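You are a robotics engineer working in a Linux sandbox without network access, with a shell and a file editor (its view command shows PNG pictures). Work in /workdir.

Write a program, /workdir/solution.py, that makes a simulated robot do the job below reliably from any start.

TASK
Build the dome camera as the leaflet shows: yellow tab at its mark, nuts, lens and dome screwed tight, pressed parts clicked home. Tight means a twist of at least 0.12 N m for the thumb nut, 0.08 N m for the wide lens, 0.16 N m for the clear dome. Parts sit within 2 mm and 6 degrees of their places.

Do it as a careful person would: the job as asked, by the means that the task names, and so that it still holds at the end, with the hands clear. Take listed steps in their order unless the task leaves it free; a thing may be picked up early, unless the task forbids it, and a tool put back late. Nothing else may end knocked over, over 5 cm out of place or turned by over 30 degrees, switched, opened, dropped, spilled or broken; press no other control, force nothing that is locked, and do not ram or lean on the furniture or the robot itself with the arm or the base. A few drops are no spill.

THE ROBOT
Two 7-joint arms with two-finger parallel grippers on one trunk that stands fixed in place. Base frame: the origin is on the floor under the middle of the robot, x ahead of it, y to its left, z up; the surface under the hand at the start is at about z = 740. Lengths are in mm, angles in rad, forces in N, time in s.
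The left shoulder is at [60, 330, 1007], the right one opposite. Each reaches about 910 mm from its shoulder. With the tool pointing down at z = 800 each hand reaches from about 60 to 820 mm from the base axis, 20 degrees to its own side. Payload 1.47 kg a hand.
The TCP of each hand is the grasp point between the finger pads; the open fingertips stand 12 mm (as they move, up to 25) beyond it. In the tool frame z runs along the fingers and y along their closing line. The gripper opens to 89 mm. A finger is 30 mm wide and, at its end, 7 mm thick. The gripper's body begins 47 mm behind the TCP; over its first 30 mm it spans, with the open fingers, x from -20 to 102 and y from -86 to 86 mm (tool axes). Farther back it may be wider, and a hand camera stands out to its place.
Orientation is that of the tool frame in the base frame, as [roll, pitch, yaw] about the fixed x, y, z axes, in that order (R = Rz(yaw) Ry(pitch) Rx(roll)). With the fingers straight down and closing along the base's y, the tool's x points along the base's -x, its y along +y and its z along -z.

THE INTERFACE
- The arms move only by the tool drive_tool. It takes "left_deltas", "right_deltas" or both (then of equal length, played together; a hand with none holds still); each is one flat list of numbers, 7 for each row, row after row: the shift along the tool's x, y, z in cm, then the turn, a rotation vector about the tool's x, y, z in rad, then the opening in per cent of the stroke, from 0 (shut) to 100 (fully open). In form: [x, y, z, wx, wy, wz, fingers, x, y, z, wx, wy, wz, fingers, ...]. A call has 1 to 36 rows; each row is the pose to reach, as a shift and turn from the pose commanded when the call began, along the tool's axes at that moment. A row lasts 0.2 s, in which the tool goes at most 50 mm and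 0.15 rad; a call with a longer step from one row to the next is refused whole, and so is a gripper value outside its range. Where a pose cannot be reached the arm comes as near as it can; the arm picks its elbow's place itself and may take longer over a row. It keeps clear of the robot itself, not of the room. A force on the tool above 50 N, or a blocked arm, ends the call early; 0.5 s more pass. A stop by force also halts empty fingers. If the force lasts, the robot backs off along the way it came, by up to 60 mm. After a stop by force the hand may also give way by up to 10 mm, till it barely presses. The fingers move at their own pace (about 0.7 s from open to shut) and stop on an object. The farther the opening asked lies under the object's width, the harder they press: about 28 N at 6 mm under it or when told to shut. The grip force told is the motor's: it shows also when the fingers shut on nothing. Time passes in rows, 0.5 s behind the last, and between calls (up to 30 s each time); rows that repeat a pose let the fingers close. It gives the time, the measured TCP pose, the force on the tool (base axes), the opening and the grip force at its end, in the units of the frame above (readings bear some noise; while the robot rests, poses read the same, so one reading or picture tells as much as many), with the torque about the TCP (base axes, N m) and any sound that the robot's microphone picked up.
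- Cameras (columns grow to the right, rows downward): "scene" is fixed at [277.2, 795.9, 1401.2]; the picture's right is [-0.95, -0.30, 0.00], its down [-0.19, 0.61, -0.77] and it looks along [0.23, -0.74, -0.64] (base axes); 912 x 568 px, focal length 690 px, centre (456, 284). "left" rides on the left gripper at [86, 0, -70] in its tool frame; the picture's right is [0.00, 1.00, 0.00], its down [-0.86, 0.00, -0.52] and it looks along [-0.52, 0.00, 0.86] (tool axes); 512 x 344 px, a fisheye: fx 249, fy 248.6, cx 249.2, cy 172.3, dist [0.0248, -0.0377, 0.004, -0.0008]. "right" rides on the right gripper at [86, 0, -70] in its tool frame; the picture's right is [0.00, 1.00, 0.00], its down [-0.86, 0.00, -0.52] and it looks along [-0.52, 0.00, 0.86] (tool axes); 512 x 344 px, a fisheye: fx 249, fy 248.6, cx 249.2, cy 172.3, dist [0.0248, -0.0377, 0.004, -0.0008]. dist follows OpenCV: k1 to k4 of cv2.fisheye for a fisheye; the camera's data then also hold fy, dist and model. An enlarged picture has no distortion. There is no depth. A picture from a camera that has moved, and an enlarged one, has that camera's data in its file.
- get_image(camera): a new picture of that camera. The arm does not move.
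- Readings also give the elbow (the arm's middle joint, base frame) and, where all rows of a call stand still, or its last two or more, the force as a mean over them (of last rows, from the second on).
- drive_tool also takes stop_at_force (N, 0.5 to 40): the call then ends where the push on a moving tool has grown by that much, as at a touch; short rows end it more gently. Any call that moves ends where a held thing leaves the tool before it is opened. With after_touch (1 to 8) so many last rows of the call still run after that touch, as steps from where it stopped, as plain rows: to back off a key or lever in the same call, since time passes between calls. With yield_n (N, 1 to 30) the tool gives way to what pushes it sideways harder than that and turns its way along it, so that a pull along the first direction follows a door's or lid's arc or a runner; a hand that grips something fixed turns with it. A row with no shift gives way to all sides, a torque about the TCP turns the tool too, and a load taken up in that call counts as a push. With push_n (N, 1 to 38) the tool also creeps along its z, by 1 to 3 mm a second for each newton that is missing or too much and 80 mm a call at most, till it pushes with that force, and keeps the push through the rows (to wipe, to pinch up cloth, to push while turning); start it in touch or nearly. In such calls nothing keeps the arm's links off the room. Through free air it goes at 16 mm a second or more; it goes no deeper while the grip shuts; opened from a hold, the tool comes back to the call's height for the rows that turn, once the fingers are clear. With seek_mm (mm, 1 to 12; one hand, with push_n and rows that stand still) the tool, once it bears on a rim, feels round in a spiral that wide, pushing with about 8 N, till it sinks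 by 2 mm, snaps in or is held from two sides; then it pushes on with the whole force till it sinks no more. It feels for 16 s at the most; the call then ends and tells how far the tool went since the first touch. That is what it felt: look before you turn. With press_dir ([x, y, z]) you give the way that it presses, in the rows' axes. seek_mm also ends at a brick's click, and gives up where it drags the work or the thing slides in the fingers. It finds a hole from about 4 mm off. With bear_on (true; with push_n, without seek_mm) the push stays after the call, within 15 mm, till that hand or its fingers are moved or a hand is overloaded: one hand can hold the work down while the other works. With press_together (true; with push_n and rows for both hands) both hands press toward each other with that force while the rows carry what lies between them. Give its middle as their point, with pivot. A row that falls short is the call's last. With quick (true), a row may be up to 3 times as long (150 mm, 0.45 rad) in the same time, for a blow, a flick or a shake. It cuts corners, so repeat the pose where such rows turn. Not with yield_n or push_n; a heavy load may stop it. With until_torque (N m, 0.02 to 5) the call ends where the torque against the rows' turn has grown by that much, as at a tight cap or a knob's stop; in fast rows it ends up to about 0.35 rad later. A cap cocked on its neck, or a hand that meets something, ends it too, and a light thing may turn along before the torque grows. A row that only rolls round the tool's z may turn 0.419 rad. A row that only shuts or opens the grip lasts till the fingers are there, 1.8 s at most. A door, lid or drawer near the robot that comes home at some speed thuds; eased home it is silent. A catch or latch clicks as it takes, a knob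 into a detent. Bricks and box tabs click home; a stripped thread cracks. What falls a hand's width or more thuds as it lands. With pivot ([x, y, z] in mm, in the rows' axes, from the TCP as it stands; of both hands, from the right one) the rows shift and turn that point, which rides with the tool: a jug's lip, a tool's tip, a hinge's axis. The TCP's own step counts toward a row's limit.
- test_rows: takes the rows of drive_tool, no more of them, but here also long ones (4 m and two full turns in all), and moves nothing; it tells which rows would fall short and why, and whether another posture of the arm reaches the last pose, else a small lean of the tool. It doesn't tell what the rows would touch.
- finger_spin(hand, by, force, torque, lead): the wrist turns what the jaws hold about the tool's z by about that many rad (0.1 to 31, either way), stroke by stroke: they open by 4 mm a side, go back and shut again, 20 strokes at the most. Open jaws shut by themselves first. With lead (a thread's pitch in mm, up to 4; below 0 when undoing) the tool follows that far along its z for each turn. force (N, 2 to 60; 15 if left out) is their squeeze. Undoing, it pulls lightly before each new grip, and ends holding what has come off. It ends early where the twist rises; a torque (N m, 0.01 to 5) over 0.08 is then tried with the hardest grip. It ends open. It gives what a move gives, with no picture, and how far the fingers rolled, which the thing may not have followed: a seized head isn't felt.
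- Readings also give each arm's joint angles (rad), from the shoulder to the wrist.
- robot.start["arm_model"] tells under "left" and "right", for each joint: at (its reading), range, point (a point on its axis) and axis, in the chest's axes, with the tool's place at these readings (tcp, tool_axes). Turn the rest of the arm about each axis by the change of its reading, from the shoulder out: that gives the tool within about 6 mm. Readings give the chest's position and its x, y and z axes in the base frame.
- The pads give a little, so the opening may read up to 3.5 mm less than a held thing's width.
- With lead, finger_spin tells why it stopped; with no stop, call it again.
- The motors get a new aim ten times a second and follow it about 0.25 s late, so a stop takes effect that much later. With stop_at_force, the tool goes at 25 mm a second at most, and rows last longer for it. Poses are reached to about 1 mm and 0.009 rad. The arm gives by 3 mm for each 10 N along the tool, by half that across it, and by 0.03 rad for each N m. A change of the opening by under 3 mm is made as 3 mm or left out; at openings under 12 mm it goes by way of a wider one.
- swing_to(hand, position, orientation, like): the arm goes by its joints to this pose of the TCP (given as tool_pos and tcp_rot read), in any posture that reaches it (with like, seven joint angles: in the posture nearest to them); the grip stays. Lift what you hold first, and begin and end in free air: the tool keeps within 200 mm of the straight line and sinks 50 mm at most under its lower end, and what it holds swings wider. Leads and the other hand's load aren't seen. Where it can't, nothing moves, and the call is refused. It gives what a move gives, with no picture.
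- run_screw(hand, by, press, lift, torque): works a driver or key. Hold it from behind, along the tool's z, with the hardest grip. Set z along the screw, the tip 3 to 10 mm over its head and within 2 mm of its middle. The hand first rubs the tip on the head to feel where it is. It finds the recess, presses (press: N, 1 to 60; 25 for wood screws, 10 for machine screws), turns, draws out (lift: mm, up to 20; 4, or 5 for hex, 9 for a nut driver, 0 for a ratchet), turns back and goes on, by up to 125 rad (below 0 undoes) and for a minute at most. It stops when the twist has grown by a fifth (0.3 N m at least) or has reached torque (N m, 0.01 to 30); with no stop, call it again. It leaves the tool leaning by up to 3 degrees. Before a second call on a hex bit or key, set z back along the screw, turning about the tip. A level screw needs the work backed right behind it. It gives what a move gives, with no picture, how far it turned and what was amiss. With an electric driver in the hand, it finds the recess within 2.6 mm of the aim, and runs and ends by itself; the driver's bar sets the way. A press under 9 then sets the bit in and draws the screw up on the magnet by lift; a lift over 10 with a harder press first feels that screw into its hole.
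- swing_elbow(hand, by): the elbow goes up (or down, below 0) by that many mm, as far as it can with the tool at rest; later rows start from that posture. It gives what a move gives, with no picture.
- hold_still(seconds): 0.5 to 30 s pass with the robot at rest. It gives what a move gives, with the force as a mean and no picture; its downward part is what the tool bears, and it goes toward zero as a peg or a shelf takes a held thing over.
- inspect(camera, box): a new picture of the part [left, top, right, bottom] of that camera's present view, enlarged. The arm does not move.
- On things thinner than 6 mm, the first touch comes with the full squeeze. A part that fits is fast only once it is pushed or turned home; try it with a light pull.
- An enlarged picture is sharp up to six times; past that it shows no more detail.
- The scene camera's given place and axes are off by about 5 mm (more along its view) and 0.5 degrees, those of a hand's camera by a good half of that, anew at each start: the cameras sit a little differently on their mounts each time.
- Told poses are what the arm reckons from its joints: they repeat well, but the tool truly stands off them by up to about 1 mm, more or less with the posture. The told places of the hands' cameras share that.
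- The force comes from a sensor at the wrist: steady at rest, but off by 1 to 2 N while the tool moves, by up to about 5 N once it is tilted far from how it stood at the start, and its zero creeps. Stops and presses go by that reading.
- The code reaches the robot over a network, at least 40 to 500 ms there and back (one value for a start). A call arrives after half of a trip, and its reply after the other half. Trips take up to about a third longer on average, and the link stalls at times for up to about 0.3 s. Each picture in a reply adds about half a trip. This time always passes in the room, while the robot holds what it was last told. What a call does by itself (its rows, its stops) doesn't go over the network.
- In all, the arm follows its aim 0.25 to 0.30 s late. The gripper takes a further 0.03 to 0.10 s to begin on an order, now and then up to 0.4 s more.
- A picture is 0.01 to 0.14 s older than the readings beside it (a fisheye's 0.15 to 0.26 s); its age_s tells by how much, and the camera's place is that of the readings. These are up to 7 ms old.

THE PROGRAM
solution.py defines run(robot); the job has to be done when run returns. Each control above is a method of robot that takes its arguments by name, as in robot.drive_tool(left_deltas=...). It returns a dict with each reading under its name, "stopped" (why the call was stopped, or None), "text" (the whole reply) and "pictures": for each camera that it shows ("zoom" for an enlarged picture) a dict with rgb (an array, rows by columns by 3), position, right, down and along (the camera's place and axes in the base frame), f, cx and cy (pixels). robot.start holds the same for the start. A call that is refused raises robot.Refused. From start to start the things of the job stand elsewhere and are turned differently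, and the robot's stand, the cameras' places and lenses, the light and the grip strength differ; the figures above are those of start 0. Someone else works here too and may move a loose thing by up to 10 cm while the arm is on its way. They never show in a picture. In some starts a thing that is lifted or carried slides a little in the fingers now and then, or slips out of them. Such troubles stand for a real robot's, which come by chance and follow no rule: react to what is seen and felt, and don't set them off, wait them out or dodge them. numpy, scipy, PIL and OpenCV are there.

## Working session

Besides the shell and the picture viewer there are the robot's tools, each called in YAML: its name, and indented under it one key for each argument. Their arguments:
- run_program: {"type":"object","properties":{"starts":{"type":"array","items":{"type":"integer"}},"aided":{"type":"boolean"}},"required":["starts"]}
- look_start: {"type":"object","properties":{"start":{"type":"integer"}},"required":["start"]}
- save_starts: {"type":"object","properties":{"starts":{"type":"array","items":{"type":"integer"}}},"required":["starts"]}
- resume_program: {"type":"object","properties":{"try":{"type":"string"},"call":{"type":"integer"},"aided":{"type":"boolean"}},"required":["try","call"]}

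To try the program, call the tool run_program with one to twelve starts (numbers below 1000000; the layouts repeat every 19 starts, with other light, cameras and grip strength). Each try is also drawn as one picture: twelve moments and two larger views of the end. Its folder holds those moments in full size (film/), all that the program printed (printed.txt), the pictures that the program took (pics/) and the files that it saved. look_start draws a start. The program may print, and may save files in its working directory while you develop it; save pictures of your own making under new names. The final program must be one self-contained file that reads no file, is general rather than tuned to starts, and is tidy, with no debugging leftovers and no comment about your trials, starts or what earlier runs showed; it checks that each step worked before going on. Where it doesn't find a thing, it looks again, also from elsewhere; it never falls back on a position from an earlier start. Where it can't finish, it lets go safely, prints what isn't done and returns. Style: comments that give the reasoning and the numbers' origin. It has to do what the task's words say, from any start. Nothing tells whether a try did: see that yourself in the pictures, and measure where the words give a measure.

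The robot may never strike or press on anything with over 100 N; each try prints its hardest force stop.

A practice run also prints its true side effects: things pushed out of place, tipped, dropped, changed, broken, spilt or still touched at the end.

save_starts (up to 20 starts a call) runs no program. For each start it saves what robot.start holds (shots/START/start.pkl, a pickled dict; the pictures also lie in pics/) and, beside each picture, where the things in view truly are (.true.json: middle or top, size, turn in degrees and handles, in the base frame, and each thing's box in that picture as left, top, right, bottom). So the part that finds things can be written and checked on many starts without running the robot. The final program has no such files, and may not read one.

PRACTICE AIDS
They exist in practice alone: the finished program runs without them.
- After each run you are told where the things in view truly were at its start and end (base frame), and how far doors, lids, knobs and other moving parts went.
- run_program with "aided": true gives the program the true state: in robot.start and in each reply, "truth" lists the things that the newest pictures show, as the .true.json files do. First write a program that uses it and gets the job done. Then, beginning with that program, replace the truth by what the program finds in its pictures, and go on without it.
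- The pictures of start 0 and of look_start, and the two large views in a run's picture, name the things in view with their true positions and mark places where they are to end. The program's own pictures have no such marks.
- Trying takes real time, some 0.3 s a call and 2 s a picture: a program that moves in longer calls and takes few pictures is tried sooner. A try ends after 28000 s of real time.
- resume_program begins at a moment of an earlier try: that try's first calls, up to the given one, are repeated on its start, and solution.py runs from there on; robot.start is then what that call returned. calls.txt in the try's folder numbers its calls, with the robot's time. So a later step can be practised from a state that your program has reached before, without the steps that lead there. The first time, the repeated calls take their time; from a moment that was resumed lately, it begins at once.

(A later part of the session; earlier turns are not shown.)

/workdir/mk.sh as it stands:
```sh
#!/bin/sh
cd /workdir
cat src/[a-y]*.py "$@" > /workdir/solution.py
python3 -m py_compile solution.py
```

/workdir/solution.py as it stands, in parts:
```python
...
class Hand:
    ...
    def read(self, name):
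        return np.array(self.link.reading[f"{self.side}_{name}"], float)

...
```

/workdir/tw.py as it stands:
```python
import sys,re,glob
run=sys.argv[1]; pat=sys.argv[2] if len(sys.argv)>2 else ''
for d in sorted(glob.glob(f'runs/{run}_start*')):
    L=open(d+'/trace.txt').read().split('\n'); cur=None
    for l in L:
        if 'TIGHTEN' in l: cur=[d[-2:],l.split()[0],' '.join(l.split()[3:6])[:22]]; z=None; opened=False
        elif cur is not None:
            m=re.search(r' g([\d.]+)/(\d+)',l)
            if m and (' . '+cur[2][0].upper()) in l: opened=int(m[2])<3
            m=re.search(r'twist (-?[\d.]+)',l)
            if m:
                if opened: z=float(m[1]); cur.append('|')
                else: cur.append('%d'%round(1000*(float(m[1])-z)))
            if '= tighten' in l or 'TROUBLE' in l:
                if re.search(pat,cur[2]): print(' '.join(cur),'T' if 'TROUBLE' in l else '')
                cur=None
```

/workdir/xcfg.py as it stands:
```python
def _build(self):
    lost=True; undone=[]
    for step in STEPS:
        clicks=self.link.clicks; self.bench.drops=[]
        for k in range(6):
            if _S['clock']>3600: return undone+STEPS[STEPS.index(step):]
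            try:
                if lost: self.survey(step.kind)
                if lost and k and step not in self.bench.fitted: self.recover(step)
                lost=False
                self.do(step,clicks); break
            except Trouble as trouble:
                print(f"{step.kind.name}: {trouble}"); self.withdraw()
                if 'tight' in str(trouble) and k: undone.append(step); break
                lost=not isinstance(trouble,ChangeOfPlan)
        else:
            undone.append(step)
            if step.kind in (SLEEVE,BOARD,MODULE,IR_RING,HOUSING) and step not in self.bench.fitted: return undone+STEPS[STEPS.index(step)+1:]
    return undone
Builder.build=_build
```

```bash
cd /workdir; sed -n 30,80p mock2.py | cut -c1-220; (time python3 mock2.py 30 31 32) 2>&1 | tail -22 | cut -c1-160
```

```text
def pr(self,h,s):
    _pr(self,h,s); return True
Hand.press=pr
ST=pickle.load(open(sorted(glob.glob('shots/*/start.pkl'))[0],'rb'))
Hand.lower=low
TW=[0]
def tw(s,p): TW[0]+=0.05; return TW[0]
Hand.twist=tw
class Robot:
    class Refused(Exception): pass
    def __init__(s):
        s.P={'left':Pose((373,273,1084),DOWN),'right':Pose((446,-122,1048),DOWN)}; s.g={'left':88.7,'right':88.7}; s.t=0; s.n=0; s.pics=0; s.strokes=0
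        s.start=s.reply(); s.start['arm_model']=ST['arm_model']; s.start['chest position']=ST['chest position']; s.start['pictures']={k:dict(f=249,fy=249,cx=249,cy=172,dist=[0,0,0,0]) for k in s.P}
    def w(s,k):
        o=1 if k=='left' else -1; p=s.P[k]
        return wrap((yaw_of(p)-heading(p.at-(60,330*o,0)))*o-3.14)
    def reply(s,stopped=None):
        r=dict(text='',stopped=stopped,clock=round(s.t,1))
        for k,p in s.P.items():
            r.update({k+'_tool_pos':list(p.at),k+'_tcp_rot':list(Rotation.from_matrix(p.axes).as_euler('xyz')),k+'_finger_gap':s.g[k],k+'_ft_force':[0,0,0],k+'_torque':[0,0,0],k+'_joint angles':[0]*6+[s.w(k)]})
        return r
    def drive_tool(s,**k):
        side='left' if 'left_deltas' in k else 'right'; R=np.array(k[side+'_deltas']).reshape(-1,7); m=3 if k.get('quick') else 1
        assert len(R)<=36,len(R)
        P0=s.P[side]; last=P0; w=s.w(side)
        for r in R:
            P=P0*Pose(r[:3]*10,turn(r[3:6])); d=last.inverse()*P
            assert np.linalg.norm(d.at)<=50*m and np.linalg.norm(turn_of(d.axes))<=0.15*m,(d.at,turn_of(d.axes)); last=P
            s.P[side]=P
            if abs(s.w(side)-w)>3 or abs(s.w(side))>3.05: s.wr=getattr(s,'wr',0)+1; log('WRIST',w,s.w(side))
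            sh=np.array([60,330*(1 if side=='left' else -1),1007.]); out=level(heading(P.at-sh)); al=P.axes[:,2]; W=P.at-247*al-76*unit(out-(out@al)*al)-sh
            if np.linalg.norm(W)>640 or W@out<110: s.far=getattr(s,'far',[])+['%d:%s%.0f/%.0f'%(_S['n'],side[0],np.linalg.norm(W),W@out)]; log('REACH',P.at,al,np.linalg.norm(W),W@out)
            w=s.w(side); s.t+=max(0.2,np.linalg.norm(d.at)/25 if 'stop_at_force' in k else 0)
        s.g[side]=R[-1,6]*STROKE/100; s.t+=0.8; s.n+=1
        if 'until_torque' in k:
            s.strokes+=1
            if s.strokes%15 in (0,14,13,12): return s.reply('torque')
        return s.reply()
    def swing_to(s,**k): return s.reply()
    def inspect(s,camera,box):
        A=(s.P[camera]*MOUNT).axes; s.t+=0.6; s.pics+=1
        return dict(text='',pictures=dict(zoom=dict(rgb=np.zeros((9,9,3),np.uint8),f=500,cx=4,cy=4,right=A[:,0],down=A[:,1],along=A[:,2])))
os.chdir('tmp/mock')
exec(compile(open('/workdir/xlog.py').read(),'xlog','exec'))
exec(compile(open('/workdir/e20.py').read().replace("int(os.getcwd().split('start')[1])",'START'),'e20','exec'))
Bench.strays=lambda s:[]
SEEN={}
def hunt(views,part,spots):
    SEEN[START,part]=SEEN.get((START,part),0)+1; p=spots[0].mean(0)
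    if SEEN[START,part]==1 and part is not CARD: return Thing(part,part.resting(p,np.random.uniform(0,7),math.pi/2 if part.sides else 0.35),0.7)
    return Thing(part,Pose.upright(p),0.7)
30 t 593 calls 190 pics 76 cpu 8 wr 0 Lnut:0 Rcaps:413 Lring:0 Lboar:738
   reach ['60:l152/64', '61:l198/64', '62:l198/64', '63:l150/64', '64:l114/100', '65:r656/653', '67:r656/653', '68:r653/653', '69:r653/653', '70:r642/637', '92:
31 t 612 calls 197 pics 80 cpu 3 wr 0 Lmicr:0 Lslee:0 Rlens:0 Rhous:0
   reach []
32 t 536 calls 177 pics 68 cpu 3 wr 0 Lcaps:0 Rmicr:0 Rseal:47 Rline:0
   reach []

real	0m13.976s
user	0m14.056s
sys	0m0.088s
```

```bash
cd /workdir; ./mk.sh xlog.py xcfg.py; rm -rf tmp/src_046; cp -r src tmp/src_046; python3 -c "import ast;ast.parse(open('solution.py').read())"
```

```text
(no output)
```

run_program:
  starts: [68,69,70,71,72,73,74,75,76,77,78,79]

```text
start 68: the program ran to its end; ended at 2213 s after 1043 calls; force stops 0; side effects: none; picture: runs/046_start68/film.png
truly, at the start (base frame, mm): camera base middle [511.0, 86.0, 752.0], turned 7.0 degrees; spacer sleeve middle [305.0, 269.0, 745.0], turned 15.0 degrees; spacer sleeve middle [423.0, 130.0, 745.0], turned -21.0 degrees; spacer sleeve middle [433.0, 551.0, 745.0], turned 158.0 degrees; round board middle [549.0, 360.0, 763.0], turned -156.0 degrees; drying capsule middle [441.0, 304.0, 755.0], turned 149.0 degrees; light seal middle [325.0, -202.0, 745.0], turned -136.0 degrees; dome liner middle [522.0, -84.0, 760.0], turned -25.0 degrees; thumb nut middle [519.0, 175.0, 746.0], turned -151.0 degrees; thumb nut middle [415.0, 267.0, 754.0], turned 75.0 degrees; thumb nut middle [428.0, 372.0, 754.0], turned -161.0 degrees; microphone middle [312.0, 435.0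, 747.0], turned 42.0 degrees; radio card middle [490.0, 446.0, 751.0], turned -166.0 degrees; night module middle [488.0, 232.0, 758.0], turned -70.0 degrees; infrared ring middle [345.0, 89.0, 747.0], turned -43.0 degrees; wide lens middle [387.0, -139.0, 754.0], turned -6.0 degrees
truly, at the end (base frame, mm): camera base middle [517.0, 85.0, 752.0], turned 92.0 degrees; spacer sleeve middle [541.0, 56.0, 749.0], turned 82.0 degrees; spacer sleeve middle [540.0, 116.0, 749.0], turned 69.0 degrees; spacer sleeve middle [479.0, 84.0, 749.0], turned -172.0 degrees; round board middle [517.0, 85.0, 770.0], turned 91.0 degrees; drying capsule middle [500.0, 117.0, 764.0], turned 135.0 degrees; light seal middle [517.0, 86.0, 798.0], turned -72.0 degrees; dome liner middle [517.0, 86.0, 793.0], turned -10.0 degrees; thumb nut middle [539.0, 116.0, 763.0], turned 110.0 degrees; thumb nut middle [479.0, 84.0, 763.0], turned -73.0 degrees; thumb nut middle [541.0, 56.0, 763.0], turned 172.0 degrees; microphone middle [501.0, 53.0, 764.0], turned -1.0 degrees; radio card middle [553.0, 86.0, 764.0], turned -88.0 degrees; night module middle [517.0, 85.0, 791.0], turned 93.0 degrees; infrared ring middle [517.0, 85.0, 793.0], turned -54.0 degrees; wide lens middle [517.0, 85.0, 800.0], turned -1.0 degrees
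night module: the night module is not where it was
night module: the night module is turned another way than it seemed
night module: the night module is turned another way than it seemed
The dome camera is built.

start 69: the program ran to its end; ended at 2364 s after 1039 calls; force stops 0; side effects: none; picture: runs/046_start69/film.png
truly, at the start (base frame, mm): camera base middle [603.0, 25.0, 752.0], turned -179.0 degrees; spacer sleeve middle [469.0, -1.0, 745.0], turned -84.0 degrees; spacer sleeve middle [467.0, 267.0, 745.0], turned -120.0 degrees; spacer sleeve middle [598.0, 312.0, 753.0], turned 168.0 degrees; round board middle [767.0, 242.0, 763.0], turned -157.0 degrees; drying capsule middle [579.0, 246.0, 755.0], turned 101.0 degrees; light seal middle [544.0, -425.0, 753.0], turned -39.0 degrees; dome liner middle [535.0, -90.0, 752.0], turned -2.0 degrees; thumb nut middle [674.0, 169.0, 754.0], turned -163.0 degrees; thumb nut middle [657.0, 200.0, 754.0], turned -91.0 degrees; thumb nut middle [634.0, 303.0, 754.0], turned -144.0 degrees; microphone middle [576.0, 203.0, 755.0], turned 86.0 degrees; radio card middle [542.0, 366.0, 751.0], turned -80.0 degrees; night module middle [472.0, 223.0, 750.0], turned 170.0 degrees; infrared ring middle [464.0, -153.0, 747.0], turned -86.0 degrees; wide lens middle [566.0, -318.0, 754.0], turned -88.0 degrees
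truly, at the end (base frame, mm): camera base middle [594.0, 2.0, 752.0], turned 109.0 degrees; spacer sleeve middle [627.0, -18.0, 749.0], turned -144.0 degrees; spacer sleeve middle [607.0, 38.0, 749.0], turned 147.0 degrees; spacer sleeve middle [559.0, -10.0, 749.0], turned 63.0 degrees; round board middle [594.0, 2.0, 770.0], turned 110.0 degrees; drying capsule middle [567.0, 26.0, 764.0], turned 99.0 degrees; light seal middle [594.0, 3.0, 798.0], turned 6.0 degrees; dome liner middle [594.0, 2.0, 793.0], turned 18.0 degrees; thumb nut middle [606.0, 38.0, 763.0], turned 15.0 degrees; thumb nut middle [558.0, -10.0, 763.0], turned 101.0 degrees; microphone middle [589.0, -33.0, 764.0], turned 91.0 degrees; radio card middle [628.0, 14.0, 764.0], turned -71.0 degrees; night module middle [594.0, 2.0, 791.0], turned 109.0 degrees; infrared ring middle [594.0, 2.0, 793.0], turned -67.0 degrees; wide lens middle [594.0, 2.0, 800.0], turned -56.0 degrees; camera shell middle [594.0, 2.0, 765.0], turned 58.0 degrees
The dome camera is built.

start 70: the program ran to its end; ended at 2488 s after 1088 calls; force stops 0; side effects: none; picture: runs/046_start70/film.png
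truly, at the start (base frame, mm): camera base middle [553.0, -65.0, 752.0], turned 101.0 degrees; spacer sleeve middle [585.0, 297.0, 753.0], turned -9.0 degrees; spacer sleeve middle [368.0, 407.0, 745.0], turned 21.0 degrees; spacer sleeve middle [355.0, -87.0, 745.0], turned -57.0 degrees; round board middle [506.0, 283.0, 763.0], turned -103.0 degrees; drying capsule middle [422.0, 284.0, 755.0], turned 164.0 degrees; light seal middle [304.0, -345.0, 745.0], turned -22.0 degrees; dome liner middle [395.0, -364.0, 760.0], turned 98.0 degrees; thumb nut middle [470.0, 48.0, 746.0], turned -146.0 degrees; thumb nut middle [409.0, 218.0, 754.0], turned 113.0 degrees; thumb nut middle [425.0, 255.0, 754.0], turned -92.0 degrees; microphone middle [414.0, 58.0, 747.0], turned -70.0 degrees; radio card middle [357.0, 49.0, 743.0], turned -41.0 degrees; night module middle [444.0, 175.0, 758.0], turned 154.0 degrees; infrared ring middle [316.0, -196.0, 747.0], turned 83.0 degrees; wide lens middle [403.0, -295.0, 754.0], turned -89.0 degrees
truly, at the end (base frame, mm): camera base middle [543.0, -27.0, 752.0], turned 100.0 degrees; spacer sleeve middle [572.0, -52.0, 749.0], turned -53.0 degrees; spacer sleeve middle [561.0, 7.0, 749.0], turned -26.0 degrees; spacer sleeve middle [506.0, -34.0, 749.0], turned -42.0 degrees; round board middle [543.0, -27.0, 770.0], turned 100.0 degrees; drying capsule middle [521.0, 2.0, 764.0], turned 160.0 degrees; light seal middle [543.0, -27.0, 798.0], turned -20.0 degrees; dome liner middle [542.0, -27.0, 793.0], turned 150.0 degrees; thumb nut middle [505.0, -34.0, 763.0], turned 118.0 degrees; thumb nut middle [571.0, -53.0, 763.0], turned 127.0 degrees; thumb nut middle [560.0, 6.0, 763.0], turned 141.0 degrees; microphone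 middle [532.0, -61.0, 764.0], turned -60.0 degrees; radio card middle [578.0, -21.0, 764.0], turned -79.0 degrees; night module middle [543.0, -27.0, 791.0], turned 100.0 degrees; infrared ring middle [543.0, -27.0, 793.0], turned 91.0 degrees; wide lens middle [543.0, -27.0, 800.0], turned -63.0 degrees
board: the board has slid in the fingers
board: the board is turned another way than it seemed
The dome camera is built.

start 71: the program ran to its end; ended at 2167 s after 1098 calls; force stops 0; side effects: none; picture: runs/046_start71/film.png
truly, at the start (base frame, mm): camera base middle [661.0, -18.0, 752.0], turned -95.0 degrees; spacer sleeve middle [371.0, 351.0, 745.0], turned 87.0 degrees; spacer sleeve middle [449.0, 321.0, 753.0], turned -27.0 degrees; spacer sleeve middle [468.0, -9.0, 745.0], turned -54.0 degrees; round board middle [618.0, 309.0, 763.0], turned -73.0 degrees; drying capsule middle [503.0, 246.0, 755.0], turned -79.0 degrees; light seal middle [481.0, -391.0, 753.0], turned 4.0 degrees; dome liner middle [491.0, -175.0, 760.0], turned 149.0 degrees; thumb nut middle [439.0, 66.0, 746.0], turned -104.0 degrees; thumb nut middle [527.0, 173.0, 754.0], turned 89.0 degrees; thumb nut middle [512.0, 289.0, 754.0], turned 18.0 degrees; microphone middle [518.0, 131.0, 755.0], turned -153.0 degrees; radio card middle [511.0, -19.0, 743.0], turned 83.0 degrees; night module middle [677.0, 184.0, 758.0], turned 11.0 degrees; infrared ring middle [398.0, -415.0, 747.0], turned -37.0 degrees; wide lens middle [492.0, -316.0, 754.0], turned -26.0 degrees
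truly, at the end (base frame, mm): camera base middle [598.0, 13.0, 752.0], turned 103.0 degrees; spacer sleeve middle [614.0, 48.0, 749.0], turned -104.0 degrees; spacer sleeve middle [561.0, 5.0, 749.0], turned 142.0 degrees; spacer sleeve middle [628.0, -11.0, 749.0], turned 134.0 degrees; round board middle [598.0, 12.0, 770.0], turned 103.0 degrees; drying capsule middle [575.0, 40.0, 764.0], turned -82.0 degrees; light seal middle [598.0, 13.0, 798.0], turned 42.0 degrees; dome liner middle [598.0, 13.0, 793.0], turned 177.0 degrees; thumb nut middle [561.0, 4.0, 763.0], turned -142.0 degrees; thumb nut middle [614.0, 47.0, 763.0], turned -153.0 degrees; thumb nut middle [627.0, -11.0, 763.0], turned 20.0 degrees; microphone middle [589.0, -22.0, 764.0], turned -34.0 degrees; radio card middle [634.0, 20.0, 764.0], turned -77.0 degrees; night module middle [598.0, 12.0, 791.0], turned 103.0 degrees; infrared ring middle [598.0, 12.0, 793.0], turned 2.0 degrees; wide lens middle [598.0, 12.0, 800.0], turned -17.0 degrees
board: the board has slid in the fingers
board: the board is turned another way than it seemed
The dome camera is built.

start 72: the program ran to its end; ended at 2327 s after 1205 calls; force stops 0; side effects: none; picture: runs/046_start72/film.png
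truly, at the start (base frame, mm): camera base middle [593.0, -78.0, 752.0], turned 0.0 degrees; spacer sleeve middle [660.0, 76.0, 745.0], turned 130.0 degrees; spacer sleeve middle [463.0, -60.0, 745.0], turned 30.0 degrees; spacer sleeve middle [324.0, -41.0, 745.0], turned 8.0 degrees; round board middle [553.0, 235.0, 763.0], turned -70.0 degrees; drying capsule middle [474.0, 104.0, 755.0], turned -148.0 degrees; light seal middle [379.0, -171.0, 745.0], turned 0.0 degrees; dome liner middle [402.0, -29.0, 752.0], turned -140.0 degrees; thumb nut middle [454.0, -102.0, 746.0], turned -146.0 degrees; thumb nut middle [524.0, 146.0, 754.0], turned 149.0 degrees; thumb nut middle [449.0, 212.0, 754.0], turned -52.0 degrees; microphone middle [307.0, 229.0, 747.0], turned -94.0 degrees; radio card middle [425.0, 298.0, 751.0], turned -36.0 degrees; night module middle [600.0, 131.0, 758.0], turned -17.0 degrees; infrared ring middle [409.0, -321.0, 755.0], turned 173.0 degrees; wide lens middle [330.0, -291.0, 746.0], turned 37.0 degrees
truly, at the end (base frame, mm): camera base middle [561.0, -56.0, 752.0], turned 75.0 degrees; spacer sleeve middle [591.0, -34.0, 749.0], turned -174.0 degrees; spacer sleeve middle [576.0, -92.0, 749.0], turned 112.0 degrees; spacer sleeve middle [525.0, -47.0, 749.0], turned 68.0 degrees; round board middle [561.0, -57.0, 770.0], turned 75.0 degrees; drying capsule middle [553.0, -22.0, 764.0], turned -161.0 degrees; light seal middle [561.0, -57.0, 798.0], turned 0.0 degrees; dome liner middle [561.0, -56.0, 793.0], turned -157.0 degrees; thumb nut middle [524.0, -46.0, 763.0], turned 100.0 degrees; thumb nut middle [576.0, -91.0, 763.0], turned 131.0 degrees; thumb nut middle [591.0, -33.0, 763.0], turned 16.0 degrees; microphone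 middle [536.0, -83.0, 764.0], turned -123.0 degrees; radio card middle [596.0, -66.0, 764.0], turned -105.0 degrees; night module middle [561.0, -57.0, 791.0], turned 76.0 degrees; infrared ring middle [561.0, -57.0, 793.0], turned 177.0 degrees; wide lens middle [561.0, -57.0, 800.0], turned 38.0 degrees
board: the left hand was stopped on its way: stopped in row 7 (left hand): the held thing left the tool; the commanded pose is now the measured one
board: the board is turned another way than it seemed
night module: the night module has slid in the fingers
The dome camera is built.

start 73: the program ran to its end; ended at 2312 s after 1212 calls; force stops 0; side effects: none; picture: runs/046_start73/film.png
truly, at the start (base frame, mm): camera base middle [590.0, -86.0, 752.0], turned -178.0 degrees; spacer sleeve middle [609.0, 137.0, 753.0], turned -10.0 degrees; spacer sleeve middle [454.0, 22.0, 745.0], turned -110.0 degrees; spacer sleeve middle [704.0, 214.0, 753.0], turned -27.0 degrees; round board middle [508.0, 146.0, 763.0], turned -102.0 degrees; drying capsule middle [550.0, 403.0, 747.0], turned -104.0 degrees; light seal middle [429.0, -128.0, 745.0], turned 141.0 degrees; dome liner middle [602.0, -255.0, 760.0], turned -166.0 degrees; thumb nut middle [661.0, -2.0, 746.0], turned -74.0 degrees; thumb nut middle [654.0, 195.0, 754.0], turned 138.0 degrees; thumb nut middle [566.0, 224.0, 754.0], turned 100.0 degrees; microphone middle [713.0, 26.0, 747.0], turned -159.0 degrees; radio card middle [455.0, -24.0, 743.0], turned -28.0 degrees; night module middle [715.0, 112.0, 758.0], turned -16.0 degrees; infrared ring middle [704.0, -113.0, 747.0], turned 158.0 degrees; wide lens middle [448.0, -349.0, 746.0], turned -1.0 degrees
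truly, at the end (base frame, mm): camera base middle [555.0, -26.0, 752.0], turned -7.0 degrees; spacer sleeve middle [523.0, -46.0, 749.0], turned 152.0 degrees; spacer sleeve middle [560.0, 11.0, 749.0], turned 38.0 degrees; spacer sleeve middle [582.0, -53.0, 749.0], turned 123.0 degrees; round board middle [555.0, -26.0, 770.0], turned -7.0 degrees; drying capsule middle [589.0, -13.0, 764.0], turned -141.0 degrees; light seal middle [555.0, -26.0, 798.0], turned 64.0 degrees; dome liner middle [556.0, -25.0, 793.0], turned -130.0 degrees; thumb nut middle [582.0, -52.0, 763.0], turned 106.0 degrees; thumb nut middle [523.0, -45.0, 763.0], turned 28.0 degrees; thumb nut middle [560.0, 12.0, 763.0], turned -133.0 degrees; microphone middle [526.0, -5.0, 764.0], turned -166.0 degrees; radio card middle [551.0, -62.0, 764.0], turned 174.0 degrees; night module middle [555.0, -26.0, 791.0], turned -7.0 degrees; infrared ring middle [555.0, -26.0, 793.0], turned 166.0 degrees; wide lens middle [555.0, -26.0, 800.0], turned -9.0 degrees
radio card: the right hand does not reach its place
radio card: the left hand does not reach its place
The dome camera is built.

start 74: the program ran to its end; ended at 2070 s after 1131 calls; force stops 0; side effects: none; picture: runs/046_start74/film.png
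truly, at the start (base frame, mm): camera base middle [520.0, -7.0, 752.0], turned 82.0 degrees; spacer sleeve middle [420.0, 322.0, 753.0], turned -118.0 degrees; spacer sleeve middle [665.0, 157.0, 745.0], turned -122.0 degrees; spacer sleeve middle [496.0, 179.0, 753.0], turned -153.0 degrees; round board middle [540.0, 334.0, 763.0], turned -69.0 degrees; drying capsule middle [667.0, 219.0, 747.0], turned -175.0 degrees; light seal middle [484.0, -341.0, 753.0], turned -114.0 degrees; dome liner middle [515.0, -188.0, 760.0], turned -90.0 degrees; thumb nut middle [485.0, 85.0, 746.0], turned -38.0 degrees; thumb nut middle [535.0, 167.0, 754.0], turned -61.0 degrees; thumb nut middle [436.0, 281.0, 754.0], turned -89.0 degrees; microphone middle [286.0, 300.0, 747.0], turned -7.0 degrees; radio card middle [400.0, 214.0, 751.0], turned 146.0 degrees; night module middle [622.0, -91.0, 750.0], turned 3.0 degrees; infrared ring middle [351.0, -65.0, 747.0], turned -35.0 degrees; wide lens middle [332.0, -186.0, 746.0], turned -61.0 degrees
truly, at the end (base frame, mm): camera base middle [531.0, 11.0, 752.0], turned 103.0 degrees; spacer sleeve middle [561.0, -13.0, 749.0], turned -129.0 degrees; spacer sleeve middle [548.0, 46.0, 749.0], turned -142.0 degrees; round board middle [531.0, 11.0, 770.0], turned 103.0 degrees; drying capsule middle [508.0, 38.0, 764.0], turned 176.0 degrees; light seal middle [531.0, 11.0, 798.0], turned -74.0 degrees; dome liner middle [531.0, 11.0, 793.0], turned -63.0 degrees; thumb nut middle [494.0, 3.0, 763.0], turned -150.0 degrees; thumb nut middle [547.0, 46.0, 763.0], turned 54.0 degrees; thumb nut middle [560.0, -13.0, 763.0], turned -90.0 degrees; microphone middle [522.0, -24.0, 764.0], turned -54.0 degrees; radio card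 middle [566.0, 19.0, 764.0], turned -77.0 degrees; night module middle [531.0, 11.0, 791.0], turned 103.0 degrees; infrared ring middle [531.0, 11.0, 793.0], turned -9.0 degrees; wide lens middle [531.0, 11.0, 800.0], turned -43.0 degrees; camera shell middle [531.0, 11.0, 765.0], turned -130.0 degrees
board: the board has slid in the fingers
board: the board is turned another way than it seemed
The dome camera is built.

start 75: the program ran to its end; ended at 2049 s after 1120 calls; force stops 0; side effects: none; picture: runs/046_start75/film.png
truly, at the start (base frame, mm): camera base middle [573.0, -20.0, 752.0], turned -85.0 degrees; spacer sleeve middle [476.0, 245.0, 753.0], turned 157.0 degrees; spacer sleeve middle [454.0, 307.0, 753.0], turned 34.0 degrees; spacer sleeve middle [378.0, 109.0, 745.0], turned -47.0 degrees; round board middle [593.0, 349.0, 763.0], turned 103.0 degrees; drying capsule middle [502.0, 144.0, 755.0], turned -89.0 degrees; light seal middle [374.0, -131.0, 745.0], turned 99.0 degrees; dome liner middle [503.0, -181.0, 760.0], turned 86.0 degrees; thumb nut middle [478.0, 10.0, 746.0], turned 108.0 degrees; thumb nut middle [578.0, 176.0, 754.0], turned -75.0 degrees; thumb nut middle [614.0, 242.0, 754.0], turned 14.0 degrees; microphone middle [412.0, 47.0, 747.0], turned -172.0 degrees; radio card middle [477.0, -39.0, 743.0], turned -43.0 degrees; night module middle [674.0, 43.0, 750.0], turned 38.0 degrees; infrared ring middle [376.0, -58.0, 747.0], turned -130.0 degrees; wide lens middle [365.0, -272.0, 746.0], turned 124.0 degrees
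truly, at the end (base frame, mm): camera base middle [576.0, 0.0, 752.0], turned 100.0 degrees; spacer sleeve middle [605.0, -25.0, 749.0], turned -40.0 degrees; spacer sleeve middle [594.0, 34.0, 749.0], turned -178.0 degrees; spacer sleeve middle [539.0, -6.0, 749.0], turned 105.0 degrees; round board middle [577.0, 0.0, 770.0], turned 100.0 degrees; drying capsule middle [554.0, 28.0, 764.0], turned -79.0 degrees; light seal middle [577.0, 0.0, 798.0], turned 123.0 degrees; dome liner middle [576.0, 0.0, 793.0], turned 93.0 degrees; thumb nut middle [538.0, -6.0, 763.0], turned 17.0 degrees; thumb nut middle [594.0, 34.0, 763.0], turned 28.0 degrees; thumb nut middle [604.0, -25.0, 763.0], turned 17.0 degrees; microphone middle [566.0, -34.0, 764.0], turned -146.0 degrees; radio card middle [612.0, 7.0, 764.0], turned -80.0 degrees; night module middle [577.0, 0.0, 791.0], turned 100.0 degrees; infrared ring middle [577.0, 0.0, 793.0], turned -111.0 degrees; wide lens middle [577.0, 0.0, 800.0], turned 75.0 degrees
clear dome: the clear dome stands 9 mm too high
The dome camera is built.

start 76: the program ran to its end; ended at 2177 s after 1061 calls; force stops 0; side effects: none; picture: runs/046_start76/film.png
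truly, at the start (base frame, mm): camera base middle [524.0, 42.0, 752.0], turned 129.0 degrees; spacer sleeve middle [506.0, 176.0, 745.0], turned 43.0 degrees; spacer sleeve middle [659.0, 41.0, 745.0], turned -25.0 degrees; spacer sleeve middle [386.0, 10.0, 745.0], turned 13.0 degrees; round board middle [599.0, 287.0, 763.0], turned -118.0 degrees; drying capsule middle [526.0, 372.0, 755.0], turned -29.0 degrees; light seal middle [414.0, -163.0, 753.0], turned 93.0 degrees; dome liner middle [622.0, -171.0, 760.0], turned 62.0 degrees; thumb nut middle [561.0, 206.0, 754.0], turned -130.0 degrees; thumb nut middle [486.0, 292.0, 754.0], turned -104.0 degrees; thumb nut middle [512.0, 319.0, 754.0], turned 47.0 degrees; microphone middle [512.0, 436.0, 755.0], turned 136.0 degrees; radio card middle [477.0, 399.0, 751.0], turned 153.0 degrees; night module middle [720.0, 67.0, 750.0], turned -51.0 degrees; infrared ring middle [511.0, -159.0, 755.0], turned 153.0 degrees; wide lens middle [408.0, -251.0, 754.0], turned -1.0 degrees
truly, at the end (base frame, mm): camera base middle [526.0, 54.0, 752.0], turned 90.0 degrees; spacer sleeve middle [550.0, 84.0, 749.0], turned 1.0 degrees; spacer sleeve middle [550.0, 24.0, 749.0], turned -69.0 degrees; spacer sleeve middle [489.0, 54.0, 749.0], turned -22.0 degrees; round board middle [527.0, 54.0, 770.0], turned 90.0 degrees; drying capsule middle [510.0, 86.0, 764.0], turned -58.0 degrees; light seal middle [526.0, 53.0, 798.0], turned 104.0 degrees; dome liner middle [526.0, 54.0, 793.0], turned 91.0 degrees; thumb nut middle [488.0, 54.0, 763.0], turned 97.0 degrees; thumb nut middle [549.0, 24.0, 763.0], turned -71.0 degrees; thumb nut middle [549.0, 84.0, 763.0], turned 110.0 degrees; microphone middle [510.0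, 22.0, 764.0], turned 92.0 degrees; radio card middle [563.0, 54.0, 764.0], turned -90.0 degrees; night module middle [527.0, 54.0, 791.0], turned 90.0 degrees; infrared ring middle [527.0, 54.0, 793.0], turned 165.0 degrees; wide lens middle [527.0, 54.0, 800.0], turned 8.0 degrees
spacer sleeve: the spacer sleeve stands 6 mm too high
The dome camera is built.

start 77: the program ran to its end; ended at 2392 s after 1188 calls; force stops 0; side effects: none; picture: runs/046_start77/film.png
truly, at the start (base frame, mm): camera base middle [586.0, -43.0, 752.0], turned -1.0 degrees; spacer sleeve middle [709.0, 426.0, 745.0], turned 154.0 degrees; spacer sleeve middle [670.0, -84.0, 745.0], turned -105.0 degrees; spacer sleeve middle [580.0, 199.0, 753.0], turned 70.0 degrees; round board middle [667.0, 303.0, 763.0], turned 63.0 degrees; drying capsule middle [715.0, -36.0, 747.0], turned -45.0 degrees; light seal middle [411.0, -247.0, 745.0], turned -98.0 degrees; dome liner middle [449.0, -50.0, 752.0], turned 105.0 degrees; thumb nut middle [623.0, 153.0, 754.0], turned -1.0 degrees; thumb nut middle [548.0, 185.0, 754.0], turned -90.0 degrees; thumb nut middle [651.0, 202.0, 754.0], turned -73.0 degrees; microphone middle [488.0, 428.0, 747.0], turned 12.0 degrees; radio card middle [462.0, 33.0, 743.0], turned 54.0 degrees; night module middle [718.0, 152.0, 758.0], turned 25.0 degrees; infrared ring middle [597.0, -200.0, 755.0], turned -120.0 degrees; wide lens middle [492.0, -225.0, 754.0], turned 106.0 degrees
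truly, at the end (base frame, mm): camera base middle [552.0, -20.0, 752.0], turned 79.0 degrees; spacer sleeve middle [569.0, -54.0, 749.0], turned -179.0 degrees; spacer sleeve middle [581.0, 5.0, 749.0], turned -21.0 degrees; spacer sleeve middle [515.0, -12.0, 749.0], turned 125.0 degrees; round board middle [552.0, -20.0, 770.0], turned 79.0 degrees; light seal middle [552.0, -20.0, 798.0], turned 18.0 degrees; dome liner middle [552.0, -20.0, 793.0], turned 121.0 degrees; thumb nut middle [569.0, -54.0, 763.0], turned 1.0 degrees; thumb nut middle [514.0, -12.0, 763.0], turned 128.0 degrees; thumb nut middle [580.0, 5.0, 763.0], turned 10.0 degrees; microphone middle [529.0, -48.0, 764.0], turned -29.0 degrees; radio card middle [587.0, -27.0, 764.0], turned -101.0 degrees; night module middle [552.0, -20.0, 791.0], turned 78.0 degrees; infrared ring middle [552.0, -20.0, 793.0], turned -105.0 degrees; wide lens middle [552.0, -20.0, 800.0], turned 96.0 degrees; camera shell middle [552.0, -20.0, 765.0], turned -173.0 degrees
thumb nut: the fingers do not get round the part
thumb nut: the base with its board is not where it was
The dome camera is built.

start 78: the program ran to its end; ended at 2323 s after 1268 calls; force stops 0; side effects: none; picture: runs/046_start78/film.png
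truly, at the start (base frame, mm): camera base middle [517.0, 21.0, 752.0], turned -90.0 degrees; spacer sleeve middle [598.0, 31.0, 745.0], turned 163.0 degrees; spacer sleeve middle [480.0, 163.0, 753.0], turned 140.0 degrees; spacer sleeve middle [530.0, 402.0, 753.0], turned -23.0 degrees; round board middle [503.0, 309.0, 763.0], turned -103.0 degrees; drying capsule middle [384.0, 261.0, 755.0], turned -103.0 degrees; light seal middle [247.0, -44.0, 745.0], turned 104.0 degrees; dome liner middle [359.0, -284.0, 760.0], turned -72.0 degrees; thumb nut middle [418.0, 38.0, 746.0], turned 147.0 degrees; thumb nut middle [507.0, 215.0, 754.0], turned -176.0 degrees; thumb nut middle [417.0, 294.0, 754.0], turned -90.0 degrees; microphone middle [282.0, 406.0, 747.0], turned 66.0 degrees; radio card middle [371.0, 14.0, 743.0], turned -148.0 degrees; night module middle [396.0, 86.0, 750.0], turned -44.0 degrees; infrared ring middle [299.0, 42.0, 747.0], turned 23.0 degrees; wide lens middle [256.0, -210.0, 746.0], turned -28.0 degrees
truly, at the end (base frame, mm): camera base middle [519.0, 14.0, 752.0], turned 101.0 degrees; spacer sleeve middle [482.0, 8.0, 749.0], turned 3.0 degrees; spacer sleeve middle [537.0, 49.0, 749.0], turned -45.0 degrees; spacer sleeve middle [549.0, -10.0, 749.0], turned 124.0 degrees; round board middle [520.0, 15.0, 770.0], turned 102.0 degrees; drying capsule middle [497.0, 43.0, 764.0], turned -108.0 degrees; light seal middle [520.0, 15.0, 798.0], turned 139.0 degrees; dome liner middle [519.0, 14.0, 793.0], turned -28.0 degrees; thumb nut middle [548.0, -10.0, 763.0], turned 179.0 degrees; thumb nut middle [482.0, 7.0, 763.0], turned 75.0 degrees; thumb nut middle [536.0, 48.0, 763.0], turned 12.0 degrees; microphone middle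 [510.0, -20.0, 764.0], turned -12.0 degrees; radio card middle [555.0, 22.0, 764.0], turned -79.0 degrees; night module middle [520.0, 15.0, 791.0], turned 103.0 degrees; infrared ring middle [520.0, 15.0, 793.0], turned 46.0 degrees; wide lens middle [520.0, 15.0, 800.0], turned -68.0 degrees
spacer sleeve: the spacer sleeve is no longer in the hand
clear dome: the holding hand finds no hold
The dome camera is built.

start 79: the program ran to its end; ended at 2337 s after 1055 calls; force stops 0; side effects: none; picture: runs/046_start79/film.png
truly, at the start (base frame, mm): camera base middle [577.0, -60.0, 752.0], turned 17.0 degrees; spacer sleeve middle [413.0, 79.0, 745.0], turned -15.0 degrees; spacer sleeve middle [461.0, 87.0, 753.0], turned 44.0 degrees; spacer sleeve middle [624.0, 291.0, 753.0], turned -169.0 degrees; round board middle [662.0, 199.0, 763.0], turned 34.0 degrees; drying capsule middle [525.0, 367.0, 747.0], turned -18.0 degrees; light seal middle [430.0, -76.0, 745.0], turned 42.0 degrees; dome liner middle [565.0, -399.0, 760.0], turned 57.0 degrees; thumb nut middle [668.0, 97.0, 754.0], turned 121.0 degrees; thumb nut middle [546.0, 149.0, 754.0], turned 171.0 degrees; thumb nut middle [561.0, 183.0, 754.0], turned 149.0 degrees; microphone middle [412.0, -19.0, 747.0], turned 100.0 degrees; radio card middle [413.0, 232.0, 743.0], turned -135.0 degrees; night module middle [563.0, 239.0, 758.0], turned -178.0 degrees; infrared ring middle [412.0, -242.0, 747.0], turned 108.0 degrees; wide lens middle [415.0, -349.0, 746.0], turned -121.0 degrees
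truly, at the end (base frame, mm): camera base middle [561.0, -46.0, 752.0], turned 90.0 degrees; spacer sleeve middle [524.0, -47.0, 749.0], turned 62.0 degrees; spacer sleeve middle [585.0, -16.0, 749.0], turned 88.0 degrees; spacer sleeve middle [586.0, -76.0, 749.0], turned -132.0 degrees; round board middle [562.0, -46.0, 770.0], turned 91.0 degrees; drying capsule middle [545.0, -15.0, 764.0], turned -32.0 degrees; light seal middle [562.0, -46.0, 798.0], turned 60.0 degrees; dome liner middle [562.0, -46.0, 793.0], turned 100.0 degrees; thumb nut middle [523.0, -47.0, 763.0], turned 9.0 degrees; thumb nut middle [585.0, -76.0, 763.0], turned 174.0 degrees; thumb nut middle [585.0, -16.0, 763.0], turned -119.0 degrees; microphone middle [545.0, -78.0, 764.0], turned 132.0 degrees; radio card middle [598.0, -46.0, 764.0], turned -89.0 degrees; night module middle [562.0, -46.0, 791.0], turned 90.0 degrees; infrared ring middle [562.0, -46.0, 793.0], turned 131.0 degrees; wide lens middle [562.0, -46.0, 800.0], turned -77.0 degrees
radio card: the right hand does not reach its place
The dome camera is built.
```

```bash
cd /workdir; python3 tw.py 046 | cut -c1-220; grep -h "END real" runs/046_*/trace.txt | tr '\n' ';' | cut -c1-900; echo; python3 t42.py 046 | cut -c1-200 | head -30
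```

```text
68 207 left thumb nut@[ | -16 -20 | 25 41 31 | 0 7 -2 | 12 16 41 | 32 20 62 | 25 37 47 65 | 24 35 170 | 120 122 77 62 22 -7 -2 79 153 227 
68 348 left thumb nut@[-29.55 | -16 -21 | -9 -2 | -22 31 | 14 28 41 | 14 27 37 | 23 33 50 | 18 50 -19 | 163 | 196 
68 475 left thumb nut@[ | -18 -6 | -6 -13 | -10 6 | -12 14 | -7 6 22 | -13 20 34 | 22 53 168 | 151 147 106 92 51 46 10 -35 53 125 177 
68 839 right wide lens@[ | 11 93 139 | 138 
68 1018 right clear dome@[ | 193 257 | 245 
69 257 left thumb nut@[ | 27 32 33 | -7 1 25 | -3 12 24 | 2 -11 8 | 29 1 32 | 13 47 58 | 43 60 57 | 99 178 | 6 -22 56 179 
69 397 left thumb nut@[-29.55 | -21 -4 | 4 -2 | -5 19 | 1 21 36 | 12 29 37 | 15 41 34 | 7 26 20 | 58 173 | 48 15 -7 36 123 158 199 
69 533 left thumb nut@[ | -7 10 | 6 5 15 | -2 19 -12 | 15 15 26 | 22 26 38 | 41 28 40 | 39 97 43 50 | 70 170 | -19 59 169 
69 823 right wide lens@[ | 15 45 155 | 162 
69 1014 left clear dome@[ | 273 | 270 
70 304 left thumb nut@[ | -4 -7 | 7 -13 | -15 27 | -12 0 9 | 38 12 38 | 11 41 27 | 43 30 173 | 153 126 109 67 71 18 -9 -5 20 178 
70 438 left thumb nut@[-29.55 | -10 -15 | -16 -1 | 5 27 | 0 22 12 | 10 36 24 | 22 36 30 | 21 -4 41 | 44 125 106 86 | 13 -8 98 183 | 1 7 58 135 243 
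70 579 left thumb nut@[ | 1 11 | -17 -8 9 | -4 -10 8 | -12 0 8 | 15 18 17 | 20 37 36 | 34 106 30 24 | 94 168 | 14 98 202 
70 873 right wide lens@[ | 79 100 103 192 
70 1060 right clear dome@[ | 144 174 229 229 313 | 453 
71 317 right thumb nut@[ | -21 -18 | -8 -11 | -17 -11 | -19 -13 | -11 -6 | 14 1 | 38 145 167 | 99 59 26 23 -1 -15 90 176 
71 448 left thumb nut@[-29.55 | -11 24 | 4 8 27 | 25 -15 13 | -11 -7 -1 | 8 39 29 | 10 40 37 | 21 71 165 | 133 119 105 63 42 6 -20 -10 109 197 
71 593 left thumb nut@[ | -3 18 | -21 13 6 | 14 30 11 | -3 -4 22 | 14 18 34 | 21 26 38 | 66 -4 88 | 144 106 91 44 42 21 -5 37 97 211 | 183 
71 895 right wide lens@[ | 31 76 112 176 | 146 
71 1072 right clear dome@[ | 159 203 232 | 263 
72 316 left thumb nut@[ | -3 17 | 10 -8 49 | 31 13 30 | 15 14 14 | -4 32 10 | 29 28 36 | 42 113 92 121 | 44 15 -14 124 224 | 40 25 1 -22 112 138 211 
72 463 left thumb nut@[-29.55 | -18 3 | -4 36 | -5 -9 7 | -2 0 -6 | -5 29 39 | 18 47 57 | 21 10 130 | 93 87 23 5 -24 50 153 175 | 90 67 68 -2 5 -11 41 169 
72 609 left thumb nut@[ | -18 0 | -6 -11 | -28 13 | -19 -5 -6 | -5 -10 21 | 1 10 41 | 35 167 | 28 22 13 -17 80 168 
72 971 right wide lens@[ | 14 15 22 | -19 19 12 | 14 15 18 | 23 37 39 | 28 23 45 29 | 36 50 35 49 | 38 39 54 72 | 31 101 115 115 134 | 138 
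72 1176 right clear dome@[ | 138 175 204 226 193 249 | 275 
73 222 left thumb nut@[ | -24 -15 | 4 0 | -8 28 | 15 -1 30 | 12 41 53 | 14 28 0 | 35 23 151 | 178 | 156 161 
73 353 left thumb nut@[-29.55 | -22 -7 | -23 -19 | -13 -9 | -2 -14 | 37 40 29 | 22 51 51 | 35 79 39 7 | 185 | 109 199 
73 494 right thumb nut@[ | -22 -14 | -14 -7 | -15 -9 | -13 -10 | -9 -10 | -8 21 | 36 55 54 | 29 42 131 | 129 99 93 60 13 -1 14 106 210 | 129 121 73 48 29 14 -27 69 158 223 
73 1015 right wide lens@[ | 47 121 151 | 175 
73 1184 right clear dome@[ | 135 215 237 | 259 
74 297 left thumb nut@[ | -18 13 | 5 20 23 | -10 9 31 | 3 21 23 | 10 13 23 | -9 31 19 | 60 129 177 | 129 115 70 65 52 25 6 69 169 
74 432 left thumb nut@[-29.55 | -10 30 | 26 28 32 | 27 -18 11 | -5 27 30 | 14 -1 35 | 38 19 39 | 11 48 -21 | 155 172 | 128 188 
74 559 left thumb nut@[ | -28 -28 | -12 -23 | -15 -4 | -13 19 | 21 21 25 | 33 16 33 | 39 116 80 53 | 22 170 | -1 99 153 214 
74 870 right wide lens@[ | 69 100 120 117 163 | 152 
74 1103 right clear dome@[ | 146 200 225 226 292 | 389 
75 209 left thumb nut@[ | -27 3 | -18 7 | 1 2 | -3 -12 | -5 15 | 29 32 60 | 25 56 41 54 | 145 146 84 104 88 48 21 21 27 | 226 | 212 
75 348 left thumb nut@[-29.55 | -22 -14 | -20 6 | 1 20 | -11 31 33 | 6 37 42 | 14 41 -7 | 10 41 151 | 158 143 103 81 54 39 23 -21 29 125 239 | 112 131 96 84 38 18 7 -29 55 148 159 | 149 147 110 78 47 29 10 -20 51 167 
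75 512 left thumb nut@[ | -23 6 | -4 12 | -1 5 35 | -24 8 6 | -6 17 31 | 7 33 40 | 32 21 174 | 162 
75 819 right wide lens@[ | 91 122 116 177 | 167 
75 1001 right clear dome@[ | 133 195 228 236 | 373 
75 1097 left clear dome@[ | 561 
76 268 left thumb nut@[ | -27 -23 | 4 -23 | -15 -23 | -16 -11 | 10 9 | 5 -18 -13 | 28 30 10 | 82 56 -23 67 | 148 132 126 103 65 42 30 3 1 75 | 199 | 188 
76 414 left thumb nut@[-29.55 | -16 10 | -2 -12 16 | -18 -9 23 | 6 -11 6 | -20 41 30 | 27 23 12 | 19 14 69 | -18 222 | 53 5 -11 22 94 182 
76 554 left thumb nut@[ | 18 22 | 14 5 11 | -44 -42 -16 | 8 -11 19 | -6 19 19 | -27 31 30 | 52 27 159 | 142 123 69 65 50 6 -39 7 70 144 183 | 161 
76 863 right wide lens@[ | 13 71 92 | 97 70 93 137 | 168 
76 1034 right clear dome@[ | 186 256 | 238 
77 222 left thumb nut@[ | -26 -26 | -15 -11 | -7 11 | -6 -8 37 | 17 25 30 | 9 31 34 | -11 37 15 | 137 130 128 109 70 49 4 -15 | 181 | 194 
77 521 right thumb nut@[-29.5 | -4 20 | 12 9 26 | -4 1 31 | 18 37 26 | 12 26 32 | 21 14 -8 | 34 152 190 | 127 123 59 29 29 -11 30 151 213 
77 655 left thumb nut@[ | -8 26 | -13 -3 14 | -19 -21 -5 | -22 -16 1 | -6 -24 8 | 20 -3 41 | 24 93 159 | 147 99 87 19 36 23 -36 52 158 233 | 129 121 89 56 26 -5 -25 48 159 175 
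77 983 right wide lens@[ | 18 81 73 | 108 119 146 | 162 
77 1159 right clear dome@[ | 183 190 222 268 | 393 
78 408 left thumb nut@[ | -12 10 | 1 -14 -1 | -9 10 21 | 1 21 26 | 14 29 26 | 12 46 3 | 21 50 60 | 133 115 91 74 61 35 -17 -6 43 | 211 | 205 
78 554 left thumb nut@[-29.55 | -24 3 | -14 5 | 20 28 26 | -1 17 34 | 40 37 39 | 45 54 51 | 18 76 41 22 | 192 | 46 109 220 
78 684 left thumb nut@[ | -2 13 | -14 -3 2 | -3 30 30 | -5 17 33 | 8 18 40 | -1 49 37 | 39 51 3 | 175 | 58 164 
78 977 right wide lens@[ | 60 103 119 139 | 154 
78 1152 right clear dome@[ | T
78 1242 left clear dome@[ | 549 
79 205 left thumb nut@[ | -22 -32 | -9 -6 | 2 32 | 2 4 20 | 24 8 43 | 29 55 49 | 44 57 140 | 189 | 173 
79 329 left thumb nut@[-29.55 | 25 27 9 | 30 23 39 | -10 -6 8 | 10 -5 -1 | 18 10 38 | 19 0 35 | 40 -5 32 | 113 85 28 8 11 | 183 | 215 
79 468 left thumb nut@[ | -23 12 | 3 13 26 | -12 23 28 | 1 22 21 | 32 10 31 | 31 14 45 | 38 58 194 | 173 
79 849 right wide lens@[ | 75 106 82 161 | 135 
79 1029 right clear dome@[ | 164 226 245 | 319 
1043 2213.3  END real 9556 cpu 209;1039 2363.4  END real 10022 cpu 181;1088 2488.2  END real 10402 cpu 218;1098 2167.3  END real 9495 cpu 209;1205 2327.3  END real 9932 cpu 257;1212 2312.0  END real 9670 cpu 253;1131 2070.0  END real 9279 cpu 220;1120 2049.0  END real 9461 cpu 184;1061 2176.4  END real 9782 cpu 205;1188 2392.0  END real 9772 cpu 254;1268 2322.6  END real 9798 cpu 263;1055 2336.6  END real 9699 cpu 211;

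68 209 left thumb 0.861 26:s-0.56 14:s-0.07 SWING 5:s-0.63 3:s-0.65 || 8:z845:s-0.57 14:z981:s0.20
68 350 left thumb 1.083 14:s0.06 2:s0.08 SWING 2:s-0.55 14:s-0.61 SWING 5:s-0.98 3:s-1.00 || 8:z844:s-0.84 14:z979:s0.12
68 477 left thumb 0.754 11:s-0.10 2:s-0.09 SWING 2:s-0.54 14:s0.35 SWING 5:s-0.16 3:s-0.16 || 8:z844:s-0.17 14:z980:s0.16
68 841 right wide -1.366 11:s-0.51 2:s-0.49 SWING 2:s-0.73 10:s-1.18 5:s-1.38 3:s-1.38 || 8:z851:s-1.21 16:z980:s-0.20 SWING
68 1020 right clear -1.367 16:s-0.68 10:s-1.21 5:s-1.38 3:s-1.40 || 8:z842:s-1.23 15:z980:s-0.13
69 259 left thumb 0.778 26:s-0.57 13:s-0.32 5:s-0.30 3:s-0.30 || 8:z845:s-0.33 SWING 13:z978:s0.16
69 399 left thumb 0.703 10:s-0.05 2:s-0.04 SWING 2:s-0.54 13:s-0.19 5:s-0.14 3:s-0.15 || 8:z843:s-0.18 SWING 13:z978:s0.17
69 535 left thumb 0.882 11:s-0.03 2:s-0.01 SWING 2:s-0.56 13:s-0.55 5:s-0.54 3:s-0.55 || 8:z844:s-0.55 13:z979:s-0.04
69 825 right wide -1.534 13:s-0.29 2:s-0.24 SWING 2:s-0.66 13:s-0.91 5:s-1.02 3:s-1.02 || 8:z849:s-0.93 16:z979:s-0.10
69 1016 left clear 1.555 11:s-0.55 SWING 13:s-0.90 5:s-1.00 3:s-1.02 || 8:z842:s-0.93 16:z980:s-0.10
70 306 left thumb 0.179 10:s0.04 12:s1.07 2:s0.88 SWING 2:s0.94 5:s1.28 3:s1.27 || 8:z846:s0.99 14:z980:s0.11
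70 440 left thumb 0.157 14:s0.20 SWING 13:s0.04 5:s0.02 3:s0.04 || 8:z847:s0.06 17:z979:s-0.28 2:z987:s-0.27 SWING 2:z979:s0.00
70 581 left thumb 0.740 18:s-0.52 12:s-0.61 SWING 5:s-1.04 3:s-1.04 || 8:z846:s-0.79 12:z979:s0.04
70 875 right wide -1.533 13:s-0.42 2:s-0.39 SWING 2:s-0.65 13:s-1.04 5:s-1.16 3:s-1.18 || 8:z851:s-1.06 16:z980:s-0.15
70 1062 right clear -1.535 16:s-0.59 12:s-1.09 5:s-1.24 3:s-1.24 || 8:z841:s-1.11 16:z979:s-0.03
71 319 right thumb -0.723 13:s-0.38 13:s-0.55 5:s-0.63 3:s-0.61 || 8:z844:s-0.57 13:z980:s0.11
71 450 left thumb 0.481 27:s0.33 6:s0.31 2:s0.32 SWING 2:s-0.43 14:s0.73 2:s0.69 SWING 2:s0.40 5:s0.44 3:s0.44 || 8:z843:s0.42 17:z979:s0.18
71 595 left thumb 0.821 20:s-0.37 13:s-0.63 5:s-0.74 3:s-0.73 || 8:z843:s-0.67 13:z979:s0.11
71 897 right wide -1.532 13:s-0.41 2:s-0.37 SWING 2:s-0.65 13:s-0.90 5:s-1.00 3:s-1.01 || 8:z849:s-0.92 15:z981:s-0.09
71 1074 right clear -1.531 15:s-0.58 SWING 12:s-0.91 5:s-1.01 3:s-1.03 || 8:z842:s-0.92 15:z980:s-0.10
72 318 left thumb 1.006 23:s-0.62 12:s-0.77 SWING 5:s-1.07 3:s-1.08 || 8:z846:s-0.90 12:z980:s0.04
72 465 left thumb 0.992 12:s-0.25 2:s-0.24 SWING 2:s-0.56 12:s-0.82 5:s-0.91 3:s-0.93 || 8:z844:s-0.85 12:z980:s-0.10
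72 611 left thumb 0.816 11:s-0.45 12:s-0.85 5:s-1.07 3:s-1.15 || 8:z845:s-0.91 12:z980:s-0.01
72 973 right wide -1.592 14:s-0.53 SWING 13:s-0.94 5:s-1.03 3:s-1.04 || 8:z849:s-0.95 16:z979:s-0.11
72 1178 right clear -1.597 16:s-0.57 SWING 13:s-0.95 5:s-1.03 3:s-1.05 || 8:z841:s-0.96 16:z980:s-0.12
73 224 left thumb 0.538 14:s-0.21 12:s-0.08 5:s-0.09 3:s-0.09 || 8:z845:s-0.10 12:z979:s0.07
73 355 left thumb 0.340 27:s0.46 6:s0.45 2:s0.45 SWING 2:s-0.36 12:s0.12 5:s0.03 3:s0.03 || 8:z845:s0.08 17:z979:s-0.25 2:z985:s-0.25 SWING 2:z980:s0.01
73 496 right thumb -0.839 9:s-0.28 SWING 13:s-0.43 SWING 5:s-0.88 3:s-0.89 || 8:z845:s-0.74 13:z979:s0.14
73 1017 right wide -1.556 20:s-0.36 2:s-0.33 SWING 2:s-0.64 13:s-0.98 5:s-1.10 3:s-1.12 || 8:z850:s-1.00 16:z980:s-0.12
73 1186 right clear -1.558 16:s-0.58 13:s-1.05 5:s-1.18 3:s-1.19 || 8:z841:s-1.08 16:z979:s-0.00
```

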